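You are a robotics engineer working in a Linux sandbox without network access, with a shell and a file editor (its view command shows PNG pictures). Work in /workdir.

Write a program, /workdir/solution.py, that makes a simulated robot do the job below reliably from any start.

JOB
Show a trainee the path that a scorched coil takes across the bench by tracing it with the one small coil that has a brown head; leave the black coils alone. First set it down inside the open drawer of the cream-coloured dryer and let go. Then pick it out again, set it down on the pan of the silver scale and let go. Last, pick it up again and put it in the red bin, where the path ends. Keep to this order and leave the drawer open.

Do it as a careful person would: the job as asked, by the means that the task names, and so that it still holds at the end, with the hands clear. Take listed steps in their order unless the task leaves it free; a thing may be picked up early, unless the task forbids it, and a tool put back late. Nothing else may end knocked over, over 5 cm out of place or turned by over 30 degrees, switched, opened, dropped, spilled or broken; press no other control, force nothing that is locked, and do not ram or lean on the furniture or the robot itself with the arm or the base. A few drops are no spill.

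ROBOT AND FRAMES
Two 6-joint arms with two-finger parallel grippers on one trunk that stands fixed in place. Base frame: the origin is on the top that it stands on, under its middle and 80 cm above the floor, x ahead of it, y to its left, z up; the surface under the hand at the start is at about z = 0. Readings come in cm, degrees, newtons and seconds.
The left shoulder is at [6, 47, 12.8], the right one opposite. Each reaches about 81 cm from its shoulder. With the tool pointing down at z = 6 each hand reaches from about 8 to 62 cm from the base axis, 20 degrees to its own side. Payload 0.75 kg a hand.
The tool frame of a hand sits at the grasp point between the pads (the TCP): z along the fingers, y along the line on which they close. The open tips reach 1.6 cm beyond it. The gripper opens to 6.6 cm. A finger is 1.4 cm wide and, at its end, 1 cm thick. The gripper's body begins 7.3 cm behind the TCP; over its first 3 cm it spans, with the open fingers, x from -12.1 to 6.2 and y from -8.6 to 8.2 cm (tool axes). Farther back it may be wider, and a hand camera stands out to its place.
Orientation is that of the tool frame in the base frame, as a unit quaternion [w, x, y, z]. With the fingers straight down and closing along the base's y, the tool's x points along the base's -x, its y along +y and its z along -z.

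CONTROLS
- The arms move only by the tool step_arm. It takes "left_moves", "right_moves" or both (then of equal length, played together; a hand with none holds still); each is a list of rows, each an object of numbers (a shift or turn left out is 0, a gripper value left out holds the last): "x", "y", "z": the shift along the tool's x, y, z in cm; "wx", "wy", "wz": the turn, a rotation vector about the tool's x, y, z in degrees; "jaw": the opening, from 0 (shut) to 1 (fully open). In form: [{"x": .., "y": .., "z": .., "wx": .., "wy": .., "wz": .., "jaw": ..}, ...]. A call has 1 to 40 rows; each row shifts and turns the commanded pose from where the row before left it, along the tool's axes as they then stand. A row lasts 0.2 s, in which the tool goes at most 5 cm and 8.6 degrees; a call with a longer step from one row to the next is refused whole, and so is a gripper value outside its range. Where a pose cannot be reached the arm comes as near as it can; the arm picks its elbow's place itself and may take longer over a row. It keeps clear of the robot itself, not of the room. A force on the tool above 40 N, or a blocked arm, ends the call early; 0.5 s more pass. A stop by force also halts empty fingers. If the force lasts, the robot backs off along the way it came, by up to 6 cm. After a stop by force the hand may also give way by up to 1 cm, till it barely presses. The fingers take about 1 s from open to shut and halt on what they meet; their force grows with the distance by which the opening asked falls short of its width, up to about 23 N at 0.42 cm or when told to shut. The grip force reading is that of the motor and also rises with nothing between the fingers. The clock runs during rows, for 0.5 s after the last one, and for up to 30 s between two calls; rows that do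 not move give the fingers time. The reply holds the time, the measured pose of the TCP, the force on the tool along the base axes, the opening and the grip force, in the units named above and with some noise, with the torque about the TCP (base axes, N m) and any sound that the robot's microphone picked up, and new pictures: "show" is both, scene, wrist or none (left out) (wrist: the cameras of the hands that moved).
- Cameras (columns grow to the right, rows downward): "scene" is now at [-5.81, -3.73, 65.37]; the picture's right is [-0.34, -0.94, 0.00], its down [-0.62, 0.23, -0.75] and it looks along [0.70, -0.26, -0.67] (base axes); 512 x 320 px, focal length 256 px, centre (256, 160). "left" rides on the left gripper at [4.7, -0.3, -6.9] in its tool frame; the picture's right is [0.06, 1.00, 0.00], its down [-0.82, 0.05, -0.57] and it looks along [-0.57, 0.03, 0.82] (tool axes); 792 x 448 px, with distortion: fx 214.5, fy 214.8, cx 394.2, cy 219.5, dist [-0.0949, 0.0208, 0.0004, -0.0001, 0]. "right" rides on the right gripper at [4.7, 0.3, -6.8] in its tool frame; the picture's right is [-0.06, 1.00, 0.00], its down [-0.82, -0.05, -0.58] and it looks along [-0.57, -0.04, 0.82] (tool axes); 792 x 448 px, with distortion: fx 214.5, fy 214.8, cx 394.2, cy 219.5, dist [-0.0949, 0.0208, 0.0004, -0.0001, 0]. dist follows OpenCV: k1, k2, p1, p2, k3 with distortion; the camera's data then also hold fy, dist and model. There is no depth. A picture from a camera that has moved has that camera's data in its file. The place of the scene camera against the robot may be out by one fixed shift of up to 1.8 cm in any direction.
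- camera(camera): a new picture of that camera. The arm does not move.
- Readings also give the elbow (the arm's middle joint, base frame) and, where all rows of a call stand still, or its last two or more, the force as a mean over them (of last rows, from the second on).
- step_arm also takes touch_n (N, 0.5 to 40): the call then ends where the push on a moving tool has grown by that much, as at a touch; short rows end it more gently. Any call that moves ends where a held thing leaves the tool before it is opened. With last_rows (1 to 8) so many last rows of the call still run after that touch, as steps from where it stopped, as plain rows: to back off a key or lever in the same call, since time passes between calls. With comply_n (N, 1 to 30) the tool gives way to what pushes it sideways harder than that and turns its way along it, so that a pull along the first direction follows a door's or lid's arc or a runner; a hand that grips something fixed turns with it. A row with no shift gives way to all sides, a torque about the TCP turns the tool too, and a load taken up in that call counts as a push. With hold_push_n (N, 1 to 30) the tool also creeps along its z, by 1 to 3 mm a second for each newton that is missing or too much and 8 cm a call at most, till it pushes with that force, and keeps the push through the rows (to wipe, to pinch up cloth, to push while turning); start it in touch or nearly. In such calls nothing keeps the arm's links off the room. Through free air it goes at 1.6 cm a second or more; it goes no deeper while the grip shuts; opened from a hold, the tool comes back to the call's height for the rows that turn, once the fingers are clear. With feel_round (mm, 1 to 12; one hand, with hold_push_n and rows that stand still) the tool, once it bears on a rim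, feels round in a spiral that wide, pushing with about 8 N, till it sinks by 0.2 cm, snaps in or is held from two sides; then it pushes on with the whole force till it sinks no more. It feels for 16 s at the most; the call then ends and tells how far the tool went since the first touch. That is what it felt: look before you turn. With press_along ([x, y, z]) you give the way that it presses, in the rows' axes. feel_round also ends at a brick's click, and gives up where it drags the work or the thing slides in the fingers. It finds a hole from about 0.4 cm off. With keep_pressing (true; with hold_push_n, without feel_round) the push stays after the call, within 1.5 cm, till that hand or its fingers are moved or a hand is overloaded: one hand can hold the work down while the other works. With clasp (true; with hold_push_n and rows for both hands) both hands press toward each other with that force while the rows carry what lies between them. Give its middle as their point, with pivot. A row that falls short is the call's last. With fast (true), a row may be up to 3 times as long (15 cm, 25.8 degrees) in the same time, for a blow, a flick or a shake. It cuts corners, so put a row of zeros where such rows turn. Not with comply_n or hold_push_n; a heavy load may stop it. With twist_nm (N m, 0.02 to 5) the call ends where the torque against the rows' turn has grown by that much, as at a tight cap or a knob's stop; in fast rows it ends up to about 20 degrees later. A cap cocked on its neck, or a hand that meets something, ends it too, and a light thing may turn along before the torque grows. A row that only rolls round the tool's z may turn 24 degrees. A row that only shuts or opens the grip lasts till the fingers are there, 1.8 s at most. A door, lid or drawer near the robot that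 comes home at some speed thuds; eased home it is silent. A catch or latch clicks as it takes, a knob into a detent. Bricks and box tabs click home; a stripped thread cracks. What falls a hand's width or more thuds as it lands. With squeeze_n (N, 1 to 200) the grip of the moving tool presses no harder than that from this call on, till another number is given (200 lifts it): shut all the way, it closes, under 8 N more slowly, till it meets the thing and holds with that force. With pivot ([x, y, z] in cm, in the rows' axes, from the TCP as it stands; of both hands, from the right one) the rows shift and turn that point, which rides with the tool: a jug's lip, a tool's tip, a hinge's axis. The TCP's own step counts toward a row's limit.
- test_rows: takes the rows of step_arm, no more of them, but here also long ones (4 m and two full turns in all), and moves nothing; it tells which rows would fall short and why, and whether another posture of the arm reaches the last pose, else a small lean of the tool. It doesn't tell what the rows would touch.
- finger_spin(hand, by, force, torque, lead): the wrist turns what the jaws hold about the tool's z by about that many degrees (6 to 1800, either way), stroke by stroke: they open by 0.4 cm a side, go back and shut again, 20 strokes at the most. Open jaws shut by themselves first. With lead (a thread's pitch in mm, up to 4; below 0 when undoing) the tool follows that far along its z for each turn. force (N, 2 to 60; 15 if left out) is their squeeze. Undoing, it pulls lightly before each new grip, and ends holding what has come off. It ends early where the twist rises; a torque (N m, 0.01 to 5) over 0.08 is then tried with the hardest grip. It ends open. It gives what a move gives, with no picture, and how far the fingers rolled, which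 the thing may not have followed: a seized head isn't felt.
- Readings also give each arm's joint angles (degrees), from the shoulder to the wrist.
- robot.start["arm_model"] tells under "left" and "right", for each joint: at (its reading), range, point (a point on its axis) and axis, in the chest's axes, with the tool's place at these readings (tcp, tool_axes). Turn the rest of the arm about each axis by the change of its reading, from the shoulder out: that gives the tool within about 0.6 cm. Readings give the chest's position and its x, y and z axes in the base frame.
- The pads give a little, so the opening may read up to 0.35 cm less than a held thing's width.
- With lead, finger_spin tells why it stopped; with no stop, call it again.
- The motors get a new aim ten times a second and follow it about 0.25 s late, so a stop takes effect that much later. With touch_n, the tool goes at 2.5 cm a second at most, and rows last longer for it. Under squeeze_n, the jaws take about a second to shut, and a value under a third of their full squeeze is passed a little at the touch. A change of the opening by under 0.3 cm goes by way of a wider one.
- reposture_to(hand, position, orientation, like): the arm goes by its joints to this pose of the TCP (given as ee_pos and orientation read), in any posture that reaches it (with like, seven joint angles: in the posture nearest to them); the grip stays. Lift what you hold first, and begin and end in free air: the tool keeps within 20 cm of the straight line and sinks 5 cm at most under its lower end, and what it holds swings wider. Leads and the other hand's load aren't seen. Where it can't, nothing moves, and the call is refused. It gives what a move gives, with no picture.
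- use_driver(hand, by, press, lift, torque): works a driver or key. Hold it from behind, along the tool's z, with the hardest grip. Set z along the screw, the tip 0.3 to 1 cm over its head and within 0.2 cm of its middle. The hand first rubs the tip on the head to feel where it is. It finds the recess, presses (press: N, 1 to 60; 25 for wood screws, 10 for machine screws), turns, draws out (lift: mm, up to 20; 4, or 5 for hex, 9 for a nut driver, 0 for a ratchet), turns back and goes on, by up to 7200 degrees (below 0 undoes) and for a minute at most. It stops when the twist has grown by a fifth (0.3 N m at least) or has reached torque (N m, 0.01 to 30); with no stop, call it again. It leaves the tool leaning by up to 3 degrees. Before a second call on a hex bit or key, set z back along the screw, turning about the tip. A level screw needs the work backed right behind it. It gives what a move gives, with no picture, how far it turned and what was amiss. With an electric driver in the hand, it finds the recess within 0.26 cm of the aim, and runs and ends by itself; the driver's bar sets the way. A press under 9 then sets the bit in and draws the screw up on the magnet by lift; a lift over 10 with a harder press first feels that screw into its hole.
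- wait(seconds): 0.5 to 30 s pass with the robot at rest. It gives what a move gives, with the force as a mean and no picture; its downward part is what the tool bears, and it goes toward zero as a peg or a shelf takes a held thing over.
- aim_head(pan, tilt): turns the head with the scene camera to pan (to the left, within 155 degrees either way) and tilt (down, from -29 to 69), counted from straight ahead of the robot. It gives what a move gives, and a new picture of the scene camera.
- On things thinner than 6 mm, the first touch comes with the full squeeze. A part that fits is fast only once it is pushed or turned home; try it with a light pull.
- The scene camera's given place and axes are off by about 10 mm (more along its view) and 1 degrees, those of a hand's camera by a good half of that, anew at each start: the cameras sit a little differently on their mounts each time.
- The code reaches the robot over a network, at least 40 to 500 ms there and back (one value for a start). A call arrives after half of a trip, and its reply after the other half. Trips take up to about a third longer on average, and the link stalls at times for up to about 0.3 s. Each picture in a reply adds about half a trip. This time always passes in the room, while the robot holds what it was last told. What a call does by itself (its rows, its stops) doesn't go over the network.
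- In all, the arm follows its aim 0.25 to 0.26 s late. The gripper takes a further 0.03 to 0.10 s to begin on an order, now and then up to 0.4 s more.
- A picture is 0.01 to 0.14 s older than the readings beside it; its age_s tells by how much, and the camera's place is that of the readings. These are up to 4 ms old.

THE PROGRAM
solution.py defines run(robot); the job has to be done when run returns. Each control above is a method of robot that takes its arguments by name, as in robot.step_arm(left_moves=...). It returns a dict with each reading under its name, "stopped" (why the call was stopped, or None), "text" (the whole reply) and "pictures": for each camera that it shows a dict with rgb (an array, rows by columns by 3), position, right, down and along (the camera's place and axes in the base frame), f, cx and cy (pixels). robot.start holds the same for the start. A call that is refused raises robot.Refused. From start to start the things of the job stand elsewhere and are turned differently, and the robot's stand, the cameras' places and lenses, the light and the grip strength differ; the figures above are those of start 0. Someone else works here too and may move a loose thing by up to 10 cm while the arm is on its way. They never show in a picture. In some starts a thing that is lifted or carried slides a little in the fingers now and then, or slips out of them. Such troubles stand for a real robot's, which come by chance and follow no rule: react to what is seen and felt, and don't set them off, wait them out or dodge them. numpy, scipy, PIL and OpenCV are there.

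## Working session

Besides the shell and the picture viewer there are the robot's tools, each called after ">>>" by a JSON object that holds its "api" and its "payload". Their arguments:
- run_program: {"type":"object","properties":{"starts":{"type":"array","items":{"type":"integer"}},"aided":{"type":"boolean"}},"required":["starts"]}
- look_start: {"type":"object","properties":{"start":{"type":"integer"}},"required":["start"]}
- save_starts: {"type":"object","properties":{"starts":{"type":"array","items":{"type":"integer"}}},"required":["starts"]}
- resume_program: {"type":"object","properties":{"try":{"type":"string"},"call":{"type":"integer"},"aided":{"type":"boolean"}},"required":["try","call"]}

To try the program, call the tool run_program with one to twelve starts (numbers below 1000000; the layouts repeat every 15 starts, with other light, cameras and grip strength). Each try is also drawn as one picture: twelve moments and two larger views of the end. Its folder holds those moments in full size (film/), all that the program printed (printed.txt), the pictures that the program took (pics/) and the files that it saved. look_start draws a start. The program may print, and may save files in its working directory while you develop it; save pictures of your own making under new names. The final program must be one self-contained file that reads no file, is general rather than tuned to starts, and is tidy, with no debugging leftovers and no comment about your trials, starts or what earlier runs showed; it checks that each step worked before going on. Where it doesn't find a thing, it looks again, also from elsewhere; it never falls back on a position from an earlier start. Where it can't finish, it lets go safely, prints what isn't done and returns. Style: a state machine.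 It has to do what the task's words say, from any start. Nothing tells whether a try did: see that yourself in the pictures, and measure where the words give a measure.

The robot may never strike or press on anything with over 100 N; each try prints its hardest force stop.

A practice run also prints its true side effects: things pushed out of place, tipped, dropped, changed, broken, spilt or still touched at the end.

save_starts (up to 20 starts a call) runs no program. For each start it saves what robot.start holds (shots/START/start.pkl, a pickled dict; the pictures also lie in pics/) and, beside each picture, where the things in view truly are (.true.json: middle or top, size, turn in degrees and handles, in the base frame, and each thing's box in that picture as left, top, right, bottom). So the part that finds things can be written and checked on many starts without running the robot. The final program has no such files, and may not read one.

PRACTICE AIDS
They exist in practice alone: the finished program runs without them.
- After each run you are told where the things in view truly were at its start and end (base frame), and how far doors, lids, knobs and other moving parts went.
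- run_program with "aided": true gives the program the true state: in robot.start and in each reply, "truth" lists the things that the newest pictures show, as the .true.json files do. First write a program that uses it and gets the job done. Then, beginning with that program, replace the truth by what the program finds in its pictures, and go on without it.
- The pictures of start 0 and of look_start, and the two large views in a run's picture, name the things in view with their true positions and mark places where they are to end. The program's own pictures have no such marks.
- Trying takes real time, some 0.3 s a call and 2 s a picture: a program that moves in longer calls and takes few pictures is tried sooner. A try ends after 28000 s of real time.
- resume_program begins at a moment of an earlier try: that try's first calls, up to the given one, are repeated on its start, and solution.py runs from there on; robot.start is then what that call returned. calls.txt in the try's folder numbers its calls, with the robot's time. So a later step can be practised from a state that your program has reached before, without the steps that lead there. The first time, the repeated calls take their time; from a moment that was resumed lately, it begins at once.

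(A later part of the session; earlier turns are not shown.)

```bash
cd /workdir && wc -l dev/p*.py && cat dev/p1_core.py dev/p2_things.py
```

```text
  301 dev/p1_core.py
  118 dev/p2_things.py
  239 dev/p3_arm.py
  139 dev/p4_find.py
  118 dev/p5_plan.py
  309 dev/p6_job.py
   78 dev/p9_dev.py
 1302 total
"""Trace the path of the brown-headed coil: dryer drawer, scale, red bin.

Lengths are in cm and angles in degrees, in the robot's base frame unless stated.
Things are found by fitting their known outlines to the edges in the pictures.
"""
from collections import Counter
from contextlib import suppress
from copy import copy
from dataclasses import dataclass, replace
from itertools import product

import cv2
import numpy as np
from scipy.spatial.transform import Rotation

X, Y, Z = np.eye(3)
FLAT = X + Y
RANDOM = np.random.default_rng(0)


# ---------------------------------------------------------------- geometry

def rotation(vector):
    """Matrices of rotation vectors, for any leading shape."""
    vector = np.asarray(vector, float)
    matrices = Rotation.from_rotvec(vector.reshape(-1, 3), degrees=True).as_matrix()
    return matrices.reshape(vector.shape + (3,))


def turn(axis, angle):
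    return rotation(np.multiply.outer(np.array(angle, float), axis))


def rotation_vector(matrix):
    return Rotation.from_matrix(matrix).as_rotvec(degrees=True)


def heading(vector):
    return np.degrees(np.arctan2(vector[..., 1], vector[..., 0]))


def wrap(angle):
    return (angle + 180) % 360 - 180


def length(vector):
    return np.linalg.norm(vector, axis=-1)


def unit(vector):
    return vector / (length(vector)[..., None] + 1e-9)


def dot(a, b):
    return (a * b).sum(-1)


def angle_between(a, b):
    return np.degrees(np.arctan2(length(np.cross(a, b)), dot(a, b)))


def swing(a, b):
    """The shortest rotation vector that takes direction a to direction b."""
    return unit(np.cross(a, b)) * angle_between(a, b)[..., None]


def grid(*ranges):
    return np.stack(np.meshgrid(*ranges, indexing="ij"), -1).reshape(-1, len(ranges))


@dataclass(frozen=True)
class Pose:
    """A frame, or a stack of frames; the columns of axes are its x, y and z."""
    origin: np.ndarray
    axes: np.ndarray

    def __matmul__(self, other):
        origin = self.origin + (self.axes @ other.origin[..., None])[..., 0]
        return Pose(origin, self.axes @ other.axes)

    def __getitem__(self, index):
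        return Pose(self.origin[index], self.axes[index])

    def inverse(self):
        axes = self.axes.swapaxes(-1, -2)
        return Pose(-(axes @ self.origin[..., None])[..., 0], axes)

    def place(self, points):
        """Points of this frame in the outer frame."""
        points = np.asarray(points, float)
        origin = self.origin if points.ndim == 1 else self.origin[..., None, :]
        return points @ self.axes.swapaxes(-1, -2) + origin

    def local(self, points):
        return self.inverse().place(points)

    def moved(self, shift):
        return Pose(self.origin + shift, self.axes)

    def nudged(self, steps):
        """Shifted by steps[:3] and turned about its origin by steps[3:]."""
        return Pose(self.origin + steps[..., :3], rotation(steps[..., 3:]) @ self.axes)


ORIGIN = Pose(np.zeros(3), np.eye(3))


def level_pose(x, y, yaw):
    return Pose(np.stack([x, y, np.zeros_like(x)], -1), turn(Z, yaw))


def levelled(pose):
    return Pose(pose.origin, turn(Z, heading(pose.axes[:, 0])))


def climb(score, start, spread, rounds, count=160):
    """Maximise score by an evolution strategy; spread is a square root of its covariance."""
    mean = np.asarray(start, float)
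    for _ in range(rounds):
        trials = mean + RANDOM.standard_normal((count, len(mean))) @ spread.T
        trials[0] = mean
        best = trials[np.argsort(score(trials))[-count // 8:]]
        covariance = 0.75 * (best - mean).T @ (best - mean) / len(best) + 0.25 * spread @ spread.T
        spread = np.linalg.cholesky(covariance + 1e-10 * np.eye(len(mean)))
        mean = best.mean(0)
    return mean, spread


# ---------------------------------------------------------------- outlines
# An outline is an array with one row for each short piece of edge: its middle, its
# run, the normals of the two faces that meet there, the colour channel in which it
# shows, how surely the inside is higher (up to 1) or lower (down to -1) in that channel,
# and a weight. A piece counts where just one of its two faces looks at the camera.

SHADE, BROWN, RED, GREEN = range(4)


def edge(start, end, front, back, channel, contrast, spacing, weight=1.0):
    start, end = np.asarray(start, float), np.asarray(end, float)
    count = max(1, round(length(end - start) / spacing))
    run = (end - start) / count
    return np.array([[*(start + (i + 0.5) * run), *run, *front, *back, channel, contrast, weight]
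                     for i in range(count)])


def mark(corners, height, *look):
    """The rim of a figure on a top face; corners run anticlockwise."""
    corners = [(x, y, height) for x, y in corners]
    return np.vstack([edge(a, b, Z, 0 * Z, *look)
                      for a, b in zip(corners, corners[1:] + corners[:1])])


def prism(corners, low, high, *look):
    """The silhouette of an upright convex prism; corners run anticlockwise."""
    corners = np.array([(x, y, 0.0) for x, y in corners])
    ends = np.roll(corners, -1, 0)
    sides = np.cross(ends - corners, Z)
    pieces = []
    for a, b, side, before in zip(corners, ends, sides, np.roll(sides, 1, 0)):
        pieces += [edge(a + high * Z, b + high * Z, Z, side, *look),
                   edge(a + low * Z, b + low * Z, side, -Z, *look),
                   edge(a + low * Z, a + high * Z, before, side, *look)]
    return np.vstack(pieces)


def rectangle(x0, x1, y0, y1, cut=0.0):
    """Corners of a rectangle, with each of them cut off if cut is given."""
    if not cut:
        return [(x0, y0), (x1, y0), (x1, y1), (x0, y1)]
    return [(x0 + cut, y0), (x1 - cut, y0), (x1, y0 + cut), (x1, y1 - cut),
            (x1 - cut, y1), (x0 + cut, y1), (x0, y1 - cut), (x0, y0 + cut)]


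def oval(x, y, half_x, half_y, count=8):
    angles = np.arange(count) * 2 * np.pi / count
    return list(zip(x + half_x * np.cos(angles), y + half_y * np.sin(angles)))


def set_at(outline, pose):
    vectors = outline[:, :12].reshape(-1, 4, 3) @ pose.axes.T
    vectors[:, 0] += pose.origin
    return np.hstack([vectors.reshape(-1, 12), outline[:, 12:]])


# ---------------------------------------------------------------- pictures

class View:
    """A picture with its camera (x right, y down, z along the view)."""

    def __init__(self, picture):
        self.camera = Pose(np.array(picture["position"], float),
                           np.array([picture["right"], picture["down"], picture["along"]]).T)
        self.pivot, self.sway, self.unseen = self.camera.origin, 1.0, 0.3
        self.focal = np.array([picture["f"], picture.get("fy", picture["f"])], np.float32)
        self.centre = np.array([picture["cx"], picture["cy"]], np.float32) - 0.5
        self.bend = [float(k) for k in picture.get("dist", (0, 0))[:2]]
        self.channels = self.split_colours(picture["rgb"])
        self.slopes = [self.slope(channel) for channel in self.channels]
        self.clear = np.ones(picture["rgb"].shape[:2], np.float32)

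    @staticmethod
    def split_colours(rgb):
        light = np.log(rgb.astype(np.float32) + 6)
        redder, greener = light[..., 0] - light[..., 1], light[..., 1] - light[..., 2]
        grey = (rgb.mean(-1) > 60) & (np.abs(redder) < 0.3) & (np.abs(greener) < 0.3)
        redder -= np.median(redder[grey])
        greener -= np.median(greener[grey])
        brown = np.clip(np.minimum(redder, 2.2 * greener), 0, 0.5)
        brown *= np.clip((1.0 - redder) / 0.2, 0, 1)
        red = np.clip(redder - np.maximum(greener, 0) - 0.15, 0, 0.6)
        green = np.clip(np.minimum(greener - redder, 0.1 - 2 * redder), -0.15, 0.7)
        return [np.log(rgb.max(-1).astype(np.float32) + 12), brown, red, green]

    @staticmethod
    def slope(channel):
        soft = cv2.GaussianBlur(channel, (0, 0), 0.6)
        return np.dstack([cv2.Scharr(soft, -1, 1, 0), cv2.Scharr(soft, -1, 0, 1)]) / 32

    def pixel(self, seen):
        """Pixels of points given in the camera's frame."""
        flat = np.clip(seen[..., :2] / np.maximum(seen[..., 2:], 0.1), -4, 4)
        square = flat[..., :1] ** 2 + flat[..., 1:] ** 2
        return flat * (1 + square * (self.bend[0] + square * self.bend[1])) * self.focal + self.centre

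    def project(self, points):
        return self.pixel(self.camera.local(points))

    def ray(self, pixels):
        """Directions through pixels, scaled to unit depth."""
        bent = flat = (np.asarray(pixels, float) - self.centre) / self.focal
        for _ in range(12):
            square = (flat ** 2).sum(-1, keepdims=True)
            flat = bent / (1 + square * (self.bend[0] + square * self.bend[1]))
        return np.concatenate([flat, np.ones_like(flat[..., :1])], -1) @ self.camera.axes.T

    def at_height(self, pixel, height):
        ray = self.ray(pixel)
        return self.camera.origin + ray * (height - self.camera.origin[2]) / min(ray[2], -1e-3)

    def match(self, outline, poses, slack=0.0, unseen=None):
        """How well the picture's edges follow the outline at each of a stack of poses.

        The result runs up to 1. Edges may lie slack pixels off; parts that are hidden
        or outside the picture count as unseen.
        """
        unseen = self.unseen if unseen is None else unseen
        seen = self.camera.inverse() @ poses
        eye = seen.inverse().origin
        middle, run, front, back = outline[:, :12].reshape(-1, 4, 3).swapaxes(0, 1)
        side = ((eye @ front.T > (front * middle).sum(1)).astype(np.float32)
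                - (eye @ back.T > (back * middle).sum(1)))
        start = self.pixel(seen.place(middle - run / 2).astype(np.float32))
        end = self.pixel(seen.place(middle + run / 2).astype(np.float32))
        pixels, along = (start + end) / 2, end - start
        size = np.hypot(along[..., 0], along[..., 1]) + 1e-6
        inward = np.dstack([along[..., 1], -along[..., 0]]) * (side / size)[..., None]
        weight = np.minimum(size, 12) * np.abs(side) * outline[:, 14]
        strength = np.full(size.shape, -1.0, np.float32)
        for channel in np.unique(outline[:, 12]).astype(int):
            rows = outline[:, 12] == channel
            normal, contrast = inward[:, rows], outline[rows, 13].astype(np.float32)
            for offset in np.linspace(-slack, slack, 1 + 2 * int(np.ceil(slack / 1.5))):
                slope = sample(self.slopes[channel], pixels[:, rows] + float(offset) * normal)
                across = slope[..., 0] * normal[..., 0] + slope[..., 1] * normal[..., 1]
                astray = slope[..., 0] * normal[..., 1] - slope[..., 1] * normal[..., 0]
                rise = np.abs(across) + 0.85 * np.minimum(across * contrast, 0)
                value = (rise - 0.7 * np.abs(astray)) / (np.abs(across) + np.abs(astray) + 0.04)
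                strength[:, rows] = np.maximum(strength[:, rows], value)
        clear = sample(self.clear, pixels)
        return (weight * (clear * strength + (1 - clear) * unseen)).sum(1) / (weight.sum(1) + 1e-6)

    def support(self, outline, pose):
        """The match of just the visible part of an outline, lowered where that part is small."""
        blind, seeing = (self.match(outline, pose[None], unseen=value)[0] for value in (0, 1))
        return blind / (1.05 - (seeing - blind))


def sample(image, pixels):
    return cv2.remap(image, np.ascontiguousarray(pixels, np.float32), None, cv2.INTER_LINEAR)


def fit(view, outline, pose, doubt, slacks=(3, 1.5, 0), rounds=7, sway=None):
    """Refine a pose in a view; return it and its match.

    doubt is how far it may be off along and about x, y and z; sway is how far the
    camera may be turned about its pivot.
    """
    sway = view.sway if sway is None else sway
    lever = np.radians(np.cross(np.eye(3), pose.origin - view.pivot))
    play = sway * np.hstack([lever, np.eye(3)])
    scale = np.linalg.cholesky(np.diag(np.square(doubt)) + play.T @ play).T

    def match(steps, slack):
        return view.match(outline, pose.nudged(steps @ scale), slack)

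    best, spread = np.zeros(6), np.eye(6)
    for slack in slacks:
        best, spread = climb(lambda steps: match(steps, slack) - 0.004 * (steps ** 2).sum(1),
                             best, spread, rounds if slack else 2 * rounds)
        spread = 1.3 * spread
    return pose.nudged(best @ scale), float(match(best[None], 0)[0])


# ---------------------------------------------------------------- the things

@dataclass(frozen=True, eq=False)
class Kind:
    """A thing's shape in its own frame, which lies on the bench.

    Boxes are (x0, x1, y0, y1, z0, z1). A floor is a box's top on which the coil can
    rest; the first is where it is to be set down. The spot by which the thing is first
    noticed is (point, radius, channel, sign).
    """
    name: str
    boxes: list
    floors: tuple = ()
    outline: np.ndarray = None
    spot: tuple = None


def front_mark(x, corners, *look):
    """The rim of a figure on an upright face that looks along -x."""
    return set_at(mark(corners, 0, *look), Pose(x * X, np.array([-Y, Z, -X]).T))


def dryer_kind():
    floor, body = (-8.4, 8.4, -10.3, 10.3, 0, 3), (8.4, 31.3, -12.7, 12.7, 0, 14)
    walls = [(-8.4, 8.4, y - 0.3, y + 0.3, 0, 6) for y in (-10.5, 10.5)]
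    front, handle = (-9.5, -8.35, -12.4, 12.4, 0, 10.2), (-13.35, -9.5, -4.6, 4.6, 6, 7.3)
    controls = (11, 15, -10, 10.5, 14, 17.2)
    outline = np.vstack([
        mark(rectangle(*body[:4]), 14, SHADE, 0, 2),
        *[prism(oval(13, y, 1.45, 1.45, 6), 14.3, 15.2, SHADE, -1, 2, 1.5) for y in (0, 8.5)],
        mark(oval(13, -8.5, 1.2, 1.2, 6), 15, GREEN, 1, 2, 2),
        front_mark(8.4, rectangle(-5, 5, 10.9, 13.05), SHADE, -1, 2, 1.5),
        edge((8.4, -10.8, 10.05), (8.4, 10.8, 10.05), -X, 0 * X, SHADE, -1, 2),
        mark(rectangle(*front[:4]), 10.2, SHADE, 0, 2, 0.6),
        mark(rectangle(-13.35, -12.45, -4.5, 4.5), 6.75, SHADE, -1, 2, 1.5),
        *[edge((-7, y, 5.45), (8.4, y, 5.45), Z, 0 * Z, SHADE, 0, 2, 0.6) for y in (-10.45, 10.45)],
        edge((-6, -10.3, 3), (8, -10.3, 3), Y, 0 * Y, SHADE, 1, 2),
        edge((8, 10.3, 3), (-6, 10.3, 3), -Y, 0 * Y, SHADE, 1, 2)])
    return Kind("dryer's drawer", [floor, body, *walls, front, handle, controls], (floor, body),
                outline, ((13, 0, 14.8), 2.4, SHADE, -1))


def scale_kind():
    pan, plate = (-7, 7, -7.3, 7.3, 0, 1.8), (-12.7, 9.1, -8.4, 8.4, 0, 1.8)
    outline = np.vstack([mark(rectangle(*plate[:4], 1.2), 1.8, SHADE, 0, 1.5),
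                         mark(rectangle(-11.5, -9.3, -3, 3), 1.8, GREEN, 1, 1.5, 1.5),
                         mark(oval(-10.4, -5.5, 1.05, 1.05, 6), 2, SHADE, -1, 1.5, 3)])
    return Kind("scale", [plate], (pan, plate), outline, ((-10.4, 0, 1.8), 3, GREEN, 1))


def bin_kind(name, channel):
    floor = (-4.6, 4.6, -6.6, 6.6, 0, 0.4)
    walls = [(x - 0.2, x + 0.2, -7, 7, 0, 5) for x in (-4.8, 4.8)]
    walls += [(-5, 5, y - 0.2, y + 0.2, 0, 5) for y in (-6.8, 6.8)]
    outline = prism(rectangle(-5, 5, -7, 7, 0.3), 0, 5, channel, 1, 1.5)
    return Kind(name, [floor, *walls], (floor,), outline, ((0, 0, 2.8), 9, channel, 1))


def press_kind():
    base, tower = (-5.7, 10.7, -7.1, 7.1, 0, 1.8), (-3, 10, -6.5, 4.5, 0, 35.5)
    outline = np.vstack([prism(rectangle(*base[:4]), 0, 1.8, SHADE, -1, 1.5),
                         front_mark(-1.8, rectangle(-1.9, 1.9, 18.8, 21), SHADE, 1, 1.5),
                         prism(oval(0, -4.4, 2, 2), 32.8, 34.2, SHADE, -1, 1.5, 0.4)])
    return Kind("press", [base, tower], (), outline, ((2.5, 0, 1.8), 9, SHADE, -1))


def robot_kind():
    mast = [(-5, 5, -5, 5, 0, 2.5), (-3.5, 3.5, -3.5, 3.5, 0, 9), (-2.3, 2.3, -2.3, 2.3, 0, 70)]
    bases = [(x0, x1, y - half, y + half, 0, top) for y in (-47, 47) for x0, x1, half, top in
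             ((-5, 14.5, 10, 1.5), (0, 12, 4.5, 16), (1.5, 10.5, 6, 16), (-15, 0, 5, 8))]
    return Kind("robot", mast + bases)


STATIONS = (dryer_kind(), scale_kind(), bin_kind("red bin", RED))
OBSTACLES = (bin_kind("green bin", GREEN), press_kind())
ROBOT = robot_kind()

# The coil is a bar with three pins; its head is a flat ring on the last pin.
# Its frame lies in the ring, with x along the bar and z up the pins.
COIL_BAR = (-4.25, 0.35, -0.35, 0.35, -5.33, -4.03)
COIL_MIDDLE = np.array([-1.95, 0, -2.7])
COIL_HULL = np.vstack([grid(*np.reshape(COIL_BAR, (3, 2))),
                       [(0, y, z) for y, z in oval(0, 0, 0.9, 1.37, 12)]])
COIL_BALLS = np.array([(x, 0, -4.7, 0.7, 2.5) for x in (-3.7, -0.2)])
# The ways in which it rests, by the direction that points down: upright, on a side, on end.
COIL_RESTS = unit(np.array([-Z, Y - 0.1 * Z, -Y - 0.1 * Z, X]))
REST_COSTS = np.array([0, 1.5, 1.5, 6])


def coil_outlines(close_up):
    """The outlines of the coil's body and of its ring; from close up, pins and creases show."""
    x0, x1, y0, y1, z0, z1 = COIL_BAR
    body = [prism(rectangle(x0, x1, y0, y1), z0, z1, SHADE, -0.4 if close_up else -1, 0.45)]
    if close_up:
        body += [edge((x, 0, -3.6), (x, 0, -2.65), -side * Y, side * Y, SHADE, -0.6, 0.45, 1.5)
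                 for pin in (0, -1.95, -3.9) for side, x in ((-1, pin - 0.12), (1, pin + 0.12))]
        body += [edge((x0, y, z1), (x1, y, z1), y * Y, 0 * Y, SHADE, 0, 0.45, 0.5) for y in (y0, y1)]
    ring = prism(oval(0, 0, 0.95, 1.45, 12), -0.3, 0.3, BROWN, 1, 0.6, 1.5)
    return np.vstack(body), set_at(ring, Pose(np.zeros(3), np.array([Y, Z, X]).T))


COIL_FROM_AFAR, COIL_CLOSE_UP = coil_outlines(False), coil_outlines(True)


@dataclass(frozen=True)
class Grip:
    """Where and along which axis of the coil the fingers close, and how far beyond the TCP."""
    point: tuple
    axis: np.ndarray
    width: float
    depth: float
    cost: float


GRIPS = (Grip((0, 0, 0), X, 0.6, 1.0, 0), Grip((0, 0, 0), Y, 1.8, 1.0, 2.5),
         Grip((-1.95, 0, -4.68), X, 4.6, 1.35, 3), Grip((-3.2, 0, -4.7), Y, 0.7, 1.0, 4))
```

```bash
cd /workdir && cat dev/p3_arm.py
```

```text
# ---------------------------------------------------------------- the arm's shape

SHOULDERS = {"left": np.array([6, 47, 12.8]), "right": np.array([6, -47, 12.8])}
UPPER_ARM, FOREARM, WRIST_TO_TCP = 30.6, 30.0, 20.0
FULL_OPENING = 6.6
DOWN = np.diag([-1.0, 1.0, -1.0])
SAG = 1.5
BARRED = 100.0
WORK_AREA = (-10, 78, -80, 45)
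PARK = np.array([0, 35, 42, 0, 0, -45.0])


def pose_of(stance, side):
    """The tool pose of a stance: bearing and reach from the shoulder, height, spin, lean."""
    bearing, reach, height, spin = np.moveaxis(stance[..., :4], -1, 0)
    facing = turn(Z, bearing)
    origin = SHOULDERS[side] * FLAT + facing[..., 0] * reach[..., None] + Z * height[..., None]
    return Pose(origin, facing @ rotation(stance[..., 4:] @ [X, Y]) @ turn(Z, spin) @ DOWN)


def stance_of(tool, side):
    offset = (tool.origin - SHOULDERS[side]) * FLAT
    axes = turn(Z, -heading(offset)) @ tool.axes @ DOWN
    lean = swing(Z, axes[..., 2])
    spin = heading((rotation(-lean) @ axes)[..., 0])
    return np.stack([heading(offset), length(offset), tool.origin[..., 2], spin,
                     lean[..., 0], lean[..., 1]], -1)


def posture(tool, side):
    """Wrist, elbow and the room left in the joints (1 is ample, 0 is none)."""
    wrist = tool.place(-WRIST_TO_TCP * Z)
    offset = wrist - SHOULDERS[side]
    span = length(offset)
    across = unit(np.cross(Z, offset))
    cosine = (UPPER_ARM ** 2 + span ** 2 - FOREARM ** 2) / (2 * UPPER_ARM * span)
    lean = angle_between(Z, offset) - np.degrees(np.arccos(np.clip(cosine, -1, 1)))
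    elbow = SHOULDERS[side] + UPPER_ARM * rotation(across * lean[..., None])[..., 2]
    forearm, fingers = unit(wrist - elbow), tool.axes[..., 2]
    hinge = np.cross(forearm, fingers)
    bend = np.degrees(np.arctan2(dot(hinge, across), dot(forearm, fingers)))
    roll = angle_between(hinge, tool.axes[..., 1])
    room = [(59.5 - span) / 4, (span - 12) / 5, (79 - lean) / 8,
            (bend - 4) / 16, (123 - bend) / 8, (170 - roll) / 20]
    return wrist, elbow, np.stack(room, -1)


def joint_axes(tool, side):
    """The axes about which the joints turn the hand, as columns."""
    wrist, elbow, _ = posture(tool, side)
    forearm, fingers = unit(wrist - elbow), tool.axes[..., 2]
    return np.stack([Z + 0 * wrist, unit(np.cross(Z, wrist - SHOULDERS[side])), forearm,
                     unit(np.cross(forearm, fingers)), fingers], -1)


def hand_balls(opening):
    """Balls that cover the hand: centre in the tool frame, radius and the gap wanted."""
    finger = [(0, 0.4, 1.1, 0.5, 0.5), (-0.2, 0.8, -0.4, 1.0, 0.8),
              (-0.5, 1.3, -2.5, 1.6, 1.2), (0, 2.2, -5, 2.5, 1.5)]
    fingers = [(x, sign * (y + opening / 2), *rest) for x, y, *rest in finger for sign in (-1, 1)]
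    rail = [(x, y, -9.3, 2.3, 2.5) for x in (-1.6, 1.6) for y in (-6.6, -2.2, 2.2, 6.6)]
    cameras = [(4.7, 0, -7.6, 1.8, 2.5), (-6, 0, -9.8, 2.7, 2.5), (-9.7, -1, -9.6, 2.6, 2.5),
               (-9.7, 1, -9.6, 2.6, 2.5), (-9.4, 0, -13, 3, 2.5)]
    return np.array([*fingers, *rail, *cameras, (0, 0, -14, 4, 2.5)])


# ---------------------------------------------------------------- planning

def box_distance(points, box):
    low, high = np.array(box[0::2], np.float32), np.array(box[1::2], np.float32)
    beyond = np.maximum(low - points, points - high)
    x, y, z = np.moveaxis(np.maximum(beyond, 0), -1, 0)
    inside = np.maximum(np.maximum(beyond[..., 0], beyond[..., 1]), beyond[..., 2])
    return np.sqrt(x * x + y * y + z * z) + np.minimum(inside, 0)


class Bench:
    """The things found so far, with their poses."""

    def __init__(self):
        self.poses = {ROBOT: ORIGIN}

    def floor_heights(self):
        return sorted({0, *(floor[5] for kind in self.poses for floor in kind.floors)})

    def has_floor(self, point, height):
        """Whether something could bear the coil at that height under or beside a point."""
        if height == 0:
            return box_distance(point * FLAT, (*WORK_AREA, -1, 1)) < 0
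        return any(floor[5] == height and box_distance(pose.local(point) * FLAT, floor) < 3
                   for kind, pose in self.poses.items() for floor in kind.floors)

    def distance(self, points):
        """From points to the nearest thing that stands on the bench."""
        distances = []
        for kind, pose in self.poses.items():
            local = pose.local(points).astype(np.float32)
            distances += [box_distance(local, box) for box in kind.boxes]
        return np.minimum.reduce(distances)

    def risk(self, tool, side, balls):
        """For a stack of tool poses: 0 with room to spare, BARRED or more where they fail."""
        wrist, elbow, room = posture(tool, side)
        forearm = np.stack([wrist + share * (elbow - wrist) for share in (0, 0.25, 0.5, 0.75)], -2)
        centres = np.concatenate([tool.place(balls[:, :3]), forearm], -2)
        radius, wanted = np.vstack([balls[:, 3:], [(4, 3)] * 4]).T
        gaps = (np.minimum(self.distance(centres), centres[..., 2] + 0.2) - radius) / wanted
        gaps = np.concatenate([gaps, room], -1)
        return (np.clip(1 - gaps, 0, 4) ** 2).sum(-1) + BARRED * (gaps.min(-1) < 0)

    def route(self, start, goal, side, balls, loaded):
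        """Stances from start to goal that keep clear; a load stays low and over bare bench."""
        a, b = stance_of(start, side), stance_of(goal, side)
        plans = [[a, a, a, b, b, b]]
        for rise, reach, lean, steep in product((0, 3, 6, 10, 16), (0, 22, 30, 38, 46), (1, 0), (1, 0)):
            top = max(a[2], b[2]) + rise
            ups = [np.r_[end[:2], top, end[3:]] for end in (a, b)]
            mids = [np.r_[end[0], reach or end[1], top, end[3], lean * end[4:]] for end in (a, b)]
            plans.append([a, ups[0], *mids, ups[1], b] if steep else [a, a, *mids, b, b])
        plans = np.array(plans)
        shares = (np.arange(16)[:, None] + 0.5) / 16
        tools = pose_of(plans[:, :-1, None] + np.diff(plans, axis=1)[:, :, None] * shares, side)
        corners = pose_of(plans, side)
        ways = strides(corners[:, :-1], corners[:, 1:])
        cost = 0.1 + 3 * self.risk(tools.moved(-SAG * Z), side, balls * [1, 1, 1, 1, 2])
        if loaded:
            over_things = np.clip(1 - self.distance(tools.origin * FLAT + Z) / 4, 0, 1)
            cost += 0.15 * over_things + 0.012 * tools.origin[..., 2]
        return plans[np.argmin((cost.mean(-1) * ways).sum(-1))]


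def strides(a, b):
    """How many rows it takes at least to go from poses a to poses b."""
    cosine = ((a.axes * b.axes).sum((-1, -2)) - 1) / 2
    angle = np.degrees(np.arccos(np.clip(cosine, -1, 1)))
    return np.maximum(length(b.origin - a.origin) / 4.5, angle / 8)


# ---------------------------------------------------------------- moving

class Halted(Exception):
    """A move ended before its last row."""


class Arm:
    """One arm. Its tool pose is the reading, turned by the joint offsets that pictures reveal."""

    def __init__(self, robot, side):
        self.robot, self.side, self.reply = robot, side, robot.start
        self.command = self.reading
        self.offsets, self.doubt = np.zeros(5), 2.8 ** 2 * np.eye(5)

    @property
    def reading(self):
        w, x, y, z = self.reply[self.side + "_orientation"]
        return Pose(np.array(self.reply[self.side + "_ee_pos"], float),
                    Rotation.from_quat([x, y, z, w]).as_matrix())

    @property
    def tool(self):
        return self.tilted(self.reading, self.offsets)

    @property
    def opening(self):
        return self.reply[self.side + "_opening"]

    def tilted(self, pose, offsets):
        return Pose(pose.origin, rotation(joint_axes(pose, self.side) @ offsets) @ pose.axes)

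    def calibrate(self, error, noise):
        """Weigh in a turn that the tool's pose was seen to lack; return the turn that it is given."""
        axes = joint_axes(self.reading, self.side)
        doubt = self.doubt + 0.3 ** 2 * np.eye(5)
        gain = doubt @ axes.T @ np.linalg.inv(axes @ doubt @ axes.T + np.diag(np.square(noise)))
        self.offsets, self.doubt = self.offsets + gain @ error, doubt - gain @ axes @ doubt
        return rotation(axes @ gain @ error)

    def step(self, rows, **options):
        self.reply = self.robot.step_arm(**{self.side + "_moves": rows}, **options)
        if self.reply["stopped"] or strides(self.command, self.reading) > 1:
            self.command = self.reading
        if self.reply["stopped"]:
            raise Halted(self.reply["stopped"])

    def rest(self, rows=1, **options):
        self.step([{"z": 0.0}] * rows, **options)

    def grip(self, opening, **options):
        self.step([{"jaw": opening / FULL_OPENING}, {"z": 0.0}], **options)

    def glide(self, goal, pace, pause=0):
        """Command the tool to a stance, easing in and out, and keep still for pause rows."""
        start = stance_of(self.command, self.side)
        shares = np.linspace(0, 1, 100)
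        path = pose_of(start + np.outer(shares, goal - start), self.side)
        way = np.r_[0, np.cumsum(strides(path[:-1], path[1:]) + 1e-9)]
        count = int(np.ceil(way[-1] * np.pi / 2 / pace))
        eased = (1 - np.cos(np.linspace(0, np.pi, count + 1))) / 2
        path = pose_of(start + np.outer(np.interp(eased * way[-1], way, shares), goal - start), self.side)
        steps = path[:-1].inverse() @ path[1:]
        rows = [dict(zip(("x", "y", "z", "wx", "wy", "wz"), row))
                for row in np.hstack([steps.origin, rotation_vector(steps.axes)]).tolist()]
        rows += [{"z": 0.0}] * pause
        for first in range(0, len(rows), 40):
            self.command = path[min(first + 40, count)]
            self.step(rows[first:first + 40])

    def travel(self, stances, pace=1.0):
        """Go through the stances of true tool poses that follow the first."""
        for before, stance in zip(stances, stances[1:]):
            if np.abs(stance - before).max() > 0.01:
                goal = self.tilted(pose_of(stance, self.side), -self.offsets)
                self.glide(stance_of(goal, self.side), pace)

    def nudge(self, shift, spin=(0, 0, 0), pause=0):
        self.glide(stance_of(self.command.nudged(np.r_[shift, spin]), self.side), 0.5, pause)

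    def settle(self, goal, tolerance, rounds=2):
        """Steer by the readings to a pose nearby."""
        for _ in range(rounds):
            shift = goal.origin - self.tool.origin
            spin = rotation_vector(goal.axes @ self.tool.axes.T)
            if length(shift) < tolerance and length(spin) < 5 * tolerance:
                break
            self.nudge(shift, spin)

    def sink(self, height):
        """Go on downward in small steps, at most to a height; True if the hand stops on something."""
        history = []
        while self.reading.origin[2] > height and len(history) < 80:
            self.nudge(-0.15 * Z, pause=3)
            history.append((self.reading.origin[2] - self.command.origin[2],
                            self.reply[self.side + "_contact_force"][2]))
            stall, push = history[-1] - np.median(history[-7:], 0)
            if stall > 0.28 or stall > 0.1 and push > 2.2:
                return True
        return False
```

```bash
cd /workdir && cat dev/p4_find.py dev/p5_plan.py
```

```text
# ---------------------------------------------------------------- finding things

def spots(view, height, radius, channel, sign, count):
    """The strongest light or dark spots of a radius on a level plane, strongest first."""
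    pitch = radius / 6
    xs, ys = np.arange(*WORK_AREA[:2], pitch), np.arange(*WORK_AREA[2:], pitch)
    points = grid(xs, ys, [height]).reshape(len(xs), len(ys), 3)
    pixels = view.project(points)
    level = cv2.GaussianBlur(sign * sample(view.channels[channel], pixels), (0, 0), 2.5)
    rim = [np.roll(level, shift, (0, 1)) for shift in np.int32(np.round(oval(0, 0, 9, 9, 12)))]
    contrast = (level - np.sort(rim, 0)[-4]) * sample(view.clear, pixels)
    peaks = (level == cv2.dilate(level, np.ones((5, 5)))) & (contrast > 0.01)
    return points[peaks][np.argsort(-contrast[peaks])[:count]]


def best_fits(view, outline, poses, slack, doubt, tries=3):
    """Refine the most promising distinct poses of a stack; return (pose, match), best first."""
    promise = np.concatenate([view.match(outline, poses[i:i + 2000], slack)
                              for i in range(0, len(poses.origin), 2000)])
    fits = []
    for _ in range(tries):
        pose = poses[np.argmax(promise)]
        fits.append(fit(view, outline, pose, doubt, (slack, slack / 2.5, 0)))
        alike = (poses.axes * pose.axes).sum((1, 2)) > 2.8
        promise[alike & (length(poses.origin - pose.origin) < 3)] = -1
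    return sorted(fits, key=lambda found: -found[1])


def search(view, kind):
    """Look for a thing anywhere in a view; return its likeliest pose and match."""
    point, radius, *look = kind.spot
    places = spots(view, point[2], radius, *look, count=12)
    if not len(places):
        return None, 0.0
    offsets = np.array([-1, 0, 1]) * radius / 4.5
    which, x, y, yaw = grid(range(len(places)), offsets, offsets, range(0, 360, 6)).T
    poses = level_pose(x, y, yaw)
    poses = poses.moved(places[which.astype(int)] - poses.axes @ point)
    return best_fits(view, kind.outline, poses, 3, (1, 1, 0.4, 0.1, 0.1, 4))[0]


def search_near(view, kind, pose):
    """Look for a thing that stands at a pose or has been shifted from there."""
    offsets, doubt = np.arange(-12, 12.1, 1.5), (0.7, 0.7, 0.6, 0.1, 0.1, 2.5)
    steps = grid(offsets, offsets, [0], [0], [0], range(-40, 41, 8))
    shifted, _ = best_fits(view, kind.outline, pose.nudged(steps), 7.5, doubt)[0]
    fits = [fit(view, kind.outline, start, doubt, (slack, 3, 1.5, 0), sway=4)
            for start, slack in ((pose, 9), (shifted, 4.5))]
    return max(fits, key=lambda found: found[1] - 0.003 * length(found[0].origin - pose.origin))


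def lowest(axes):
    """How far the coil reaches below its ring when turned by axes."""
    return (axes[..., 2, :] @ COIL_HULL.T).min(-1)


def search_coil(view, bench, parts, slack, known=None):
    """Fit the coil, in each way that it can rest, to the brown patches of a view."""
    brown = cv2.GaussianBlur(view.channels[BROWN], (0, 0), 0.7) * view.clear
    guesses = [] if known is None else [known[None]]
    for level in (0.12, 0.24, 0.36):
        _, _, stats, centres = cv2.connectedComponentsWithStats(np.uint8(brown > level))
        for area, pixel in zip(stats[1:, cv2.CC_STAT_AREA], centres[1:]):
            for rest, floor in product(COIL_RESTS, bench.floor_heights()) if area > 2 else ():
                axes = rotation(swing(rest, -Z))
                ring = view.at_height(pixel, floor - lowest(axes))
                size = area * (view.camera.local(ring)[2] / view.focal[0]) ** 2
                if 0.3 < size < 9 and bench.has_floor(ring, floor):
                    guesses.append(Pose(np.tile(ring, (36, 1)), turn(Z, range(0, 360, 10)) @ axes))
    if not guesses:
        return []
    poses = Pose(np.vstack([g.origin for g in guesses]), np.vstack([g.axes for g in guesses]))
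    fits = best_fits(view, np.vstack(parts), poses, slack, (0.4, 0.4, 0.6, 1.5, 1.5, 5), tries=4)
    return [(pose, match) for pose, match in fits
            if min(view.match(part, pose[None], unseen=0.1) for part in parts) > 0.25]


def search_held(view, hold):
    """Fit the coil in the tool's frame, allowing for a slide and a swing between the pads."""
    outline, shifts = np.vstack(COIL_CLOSE_UP), np.arange(-0.9, 1, 0.3)
    steps = grid(shifts, [0], shifts, [0], range(-100, 101, 4), [0])
    poses = hold.slid(steps)
    promise = view.match(outline, poses, 3) - 0.03 * length(steps[:, :3]) - 0.0005 * np.abs(steps[:, 4])
    return fit(view, outline, poses[np.argmax(promise)], (0.3, 0.05, 0.4, 1, 3, 1), (3, 1.5, 0))


class HandCamera:
    """The camera on an arm; its place on the hand is measured by the fingers that it sees."""

    def __init__(self, arm):
        self.arm = arm
        self.mount = arm.reading.inverse() @ View(arm.reply["pictures"][arm.side]).camera
        self.best_match = 0.0
        self.view = self.develop()

    def look(self):
        self.arm.rest(show="wrist")
        self.view = self.develop()

    def develop(self):
        view, opening = View(self.arm.reply["pictures"][self.arm.side]), self.arm.opening
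        view.camera = self.mount
        if opening > 3:
            hand, match = fit(view, self.finger_outline(opening), ORIGIN,
                              (0.5, 0.5, 0.7, 0.3, 0.3, 0.5), (9, 4.5, 1.5, 0), 9, sway=0)
            if match > self.best_match:
                self.mount, self.best_match = hand.inverse() @ self.mount, match
        view.camera = self.mount
        self.hide_fingers(view, opening)
        view.camera, view.pivot, view.sway = self.arm.tool @ self.mount, self.arm.tool.origin, 3.0
        return view

    def view_in_tool_frame(self):
        view = copy(self.view)
        view.camera, view.sway, view.unseen = self.mount, 0.0, 0.1
        return view

    @staticmethod
    def finger_outline(opening):
        corners = np.array([(0.73, 1.9, -1), (0.48, 0.03, 1.6), (-0.48, 0.03, 1.6), (-1.83, 0.4, -2)])
        corners += opening / 2 * Y
        return np.vstack([edge(a, b, X - Z, 0 * Z, SHADE, -1, 0.25, weight)
                          for finger in (corners, corners[::-1] * [1, -1, 1])
                          for a, b, weight in zip(finger, finger[1:], (1, 3, 1))])

    @staticmethod
    def hide_fingers(view, opening):
        corners = np.array([(-2.6, 0.3, -5), (-1.83, 0.25, -2), (-0.5, -0.1, 1.7), (0.6, -0.1, 1.7),
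                            (0.95, 2.6, -2), (2.4, 0.9, -4.3), (2.5, 9, -4.4), (0, 9, -6.5)])
        rim = np.vstack([np.linspace(a, b, 6) for a, b in zip(corners, corners[1:])])
        clear = np.ones(view.clear.shape, np.uint8)
        for sign in (-1, 1):
            pixels = view.project((rim + opening / 2 * Y) * [1, sign, 1])
            skirt = [(pixels[-1, 0], 2000), (pixels[0, 0], 2000)]
            cv2.fillPoly(clear, [np.int32(np.vstack([pixels, skirt]))], 0)
        clear[400:] = 0
        view.clear = cv2.erode(clear, np.ones((5, 5))).astype(np.float32)


# ---------------------------------------------------------------- choosing poses

SIDE = "right"
HOVER = 5.0
RELEASE_GAP = 2.6
HAND_CAMERA, CLEAR_SIGHT = np.array([4.7, 0, -6.8]), unit(Z - 0.15 * X)


@dataclass(frozen=True)
class Hold:
    """A way to hold the coil: the grip, the coil's pose in the tool frame, the opening before it."""
    grip: Grip
    coil: Pose
    opening: float

    def balls(self):
        return np.vstack([hand_balls(self.grip.width),
                          np.hstack([self.coil.place(COIL_BALLS[:, :3]), COIL_BALLS[:, 3:]])])

    def pinched(self, coil):
        """This hold on a coil that the pads centre and square as they close on it."""
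        axis = coil.axes @ self.grip.axis
        axes = rotation(swing(axis, np.sign(axis[1]) * Y)) @ coil.axes
        point = coil.place(self.grip.point) * (X + Z)
        return replace(self, coil=Pose(point - axes @ self.grip.point, axes))

    def slid(self, steps):
        """The coil's poses after it has shifted and turned about the pinched point."""
        point = self.coil.place(self.grip.point)
        return ORIGIN.moved(point).nudged(steps) @ self.coil.moved(-point)

    @property
    def release(self):
        return min(self.grip.width + RELEASE_GAP, FULL_OPENING)


def backed(tool, distance):
    return tool.moved(-distance * tool.axes[..., 2])


def awkwardness(tools):
    """A mild cost for any tool pose but the one that leans a little away from the shoulder."""
    stance = stance_of(tools, SIDE)
    return (stance[..., 3] / 100) ** 2 + (length(stance[..., 4:] - [0, -25]) / 40) ** 2


def likeness(tools, others):
    return sum(np.exp(-strides(tools, other) / 3) for other in others)


def resting(coil, bench):
    """The coil's pose laid exactly on the nearest floor, in the nearest way of resting."""
    rest = COIL_RESTS[np.argmin(COIL_RESTS @ coil.axes[2])]
    axes = rotation(swing(coil.axes @ rest, -Z)) @ coil.axes
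    foot = coil.origin[2] + lowest(coil.axes)
    floors = [height for height in bench.floor_heights() if bench.has_floor(coil.origin, height)]
    floor = min(floors, key=lambda height: abs(height - foot), default=0)
    return Pose(coil.origin * FLAT + (floor - lowest(axes)) * Z, axes)


def margin(station, coil):
    """How far inside the rim of a station's floor the coil lies, given in the station's frame."""
    return -box_distance(coil.place(COIL_HULL), (*station.floors[0][:4], -99, 99)).max(-1)


def choose_placing(bench, station, hold):
    """The best pose for the held coil on a station, in the station's frame, and its cost."""
    floor, shares = station.floors[0], (-0.25, 0, 0.25)
    rest, tilt, x, y, yaw = grid(range(len(COIL_RESTS)), (0, -25, 25), shares, shares, range(0, 360, 15)).T
    axes = turn(Z, yaw) @ rotation(swing(COIL_RESTS[rest.astype(int)], -Z)) @ turn(hold.grip.axis, tilt)
    origin = np.stack([x * floor[1], y * floor[3], floor[5] - lowest(axes)], -1)
    coils = Pose(origin - (axes @ COIL_MIDDLE) * FLAT, axes)
    tools = bench.poses[station] @ coils @ hold.coil.inverse()
    cost = REST_COSTS[rest.astype(int)] + np.abs(tilt) / 3 + 3 * np.hypot(x, y) ** 2 + awkwardness(tools)
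    cost += 12 * np.clip(1 - margin(station, coils) / 3, 0, 1) ** 2
    downward = tools.axes[:, 2, 2] < -0.3
    cost = cost[downward] + bench.risk(tools[downward], SIDE, hand_balls(hold.release))
    return coils[downward][np.argmin(cost)], cost.min()


def choose_hold(bench, coil, station, misses):
    """The best hold for taking the coil from where it rests to a station, and the cost of taking it."""
    options = []
    for grip, sign, pitch, gap in product(GRIPS, (1, -1), range(-30, 61, 5), (3.2, 1.8)):
        across, opening = sign * coil.axes @ grip.axis, min(grip.width + gap, FULL_OPENING)
        if abs(across[2]) > 0.5:
            continue
        along = turn(across, -pitch) @ unit(across * across[2] - Z)
        tool = Pose(coil.place(grip.point) - grip.depth * along,
                    np.array([np.cross(across, along), across, along]).T)
        way = backed(tool, np.array([[0], [HOVER]]))
        way = Pose(way.origin, np.array([tool.axes] * 2))
        cost = bench.risk(way, SIDE, hand_balls(opening)).max() + awkwardness(tool)
        cost += grip.cost + 1.5 * (gap < 3) + 4 * likeness(tool, misses)
        options.append((cost, Hold(grip, tool.inverse() @ coil, opening)))
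    options.sort(key=lambda option: option[0])
    cost, hold = min(options[:32], key=lambda option: option[0] + min(
        choose_placing(bench, station, option[1])[1], BARRED / 2))
    return hold, cost


def choose_vantage(bench, point, distance, axes, balls, misses):
    """A safe tool pose, turned little from axes, in which the hand's camera sees a point.

    The point is to lie about that distance from the camera, in the part of the picture
    that the fingers leave free.
    """
    spin, pitch, away = grid(range(-180, 180, 20), range(-45, 46, 15), (23, 28, 33, 40)).T
    turned = turn(Z, spin) @ axes @ turn(Y, pitch)
    sight = turned @ -CLEAR_SIGHT
    tools = Pose(point + away[:, None] * sight - turned @ HAND_CAMERA, turned)
    steps = np.arange(1, 16, 0.5)
    free = (bench.distance(point + sight[:, None] * steps[:, None]) / (0.2 * steps)).min(-1)
    cost = (spin / 50) ** 2 + (pitch / 20) ** 2 + np.abs(away - distance) / 8 + 0.5 * awkwardness(tools)
    cost += 3 * np.clip(1 - free, 0, 2) + (sight[:, 2] > 0.94) + 8 * likeness(tools, misses)
    return tools[np.argmin(cost + bench.risk(tools.moved(-SAG * Z), SIDE, balls))]
```

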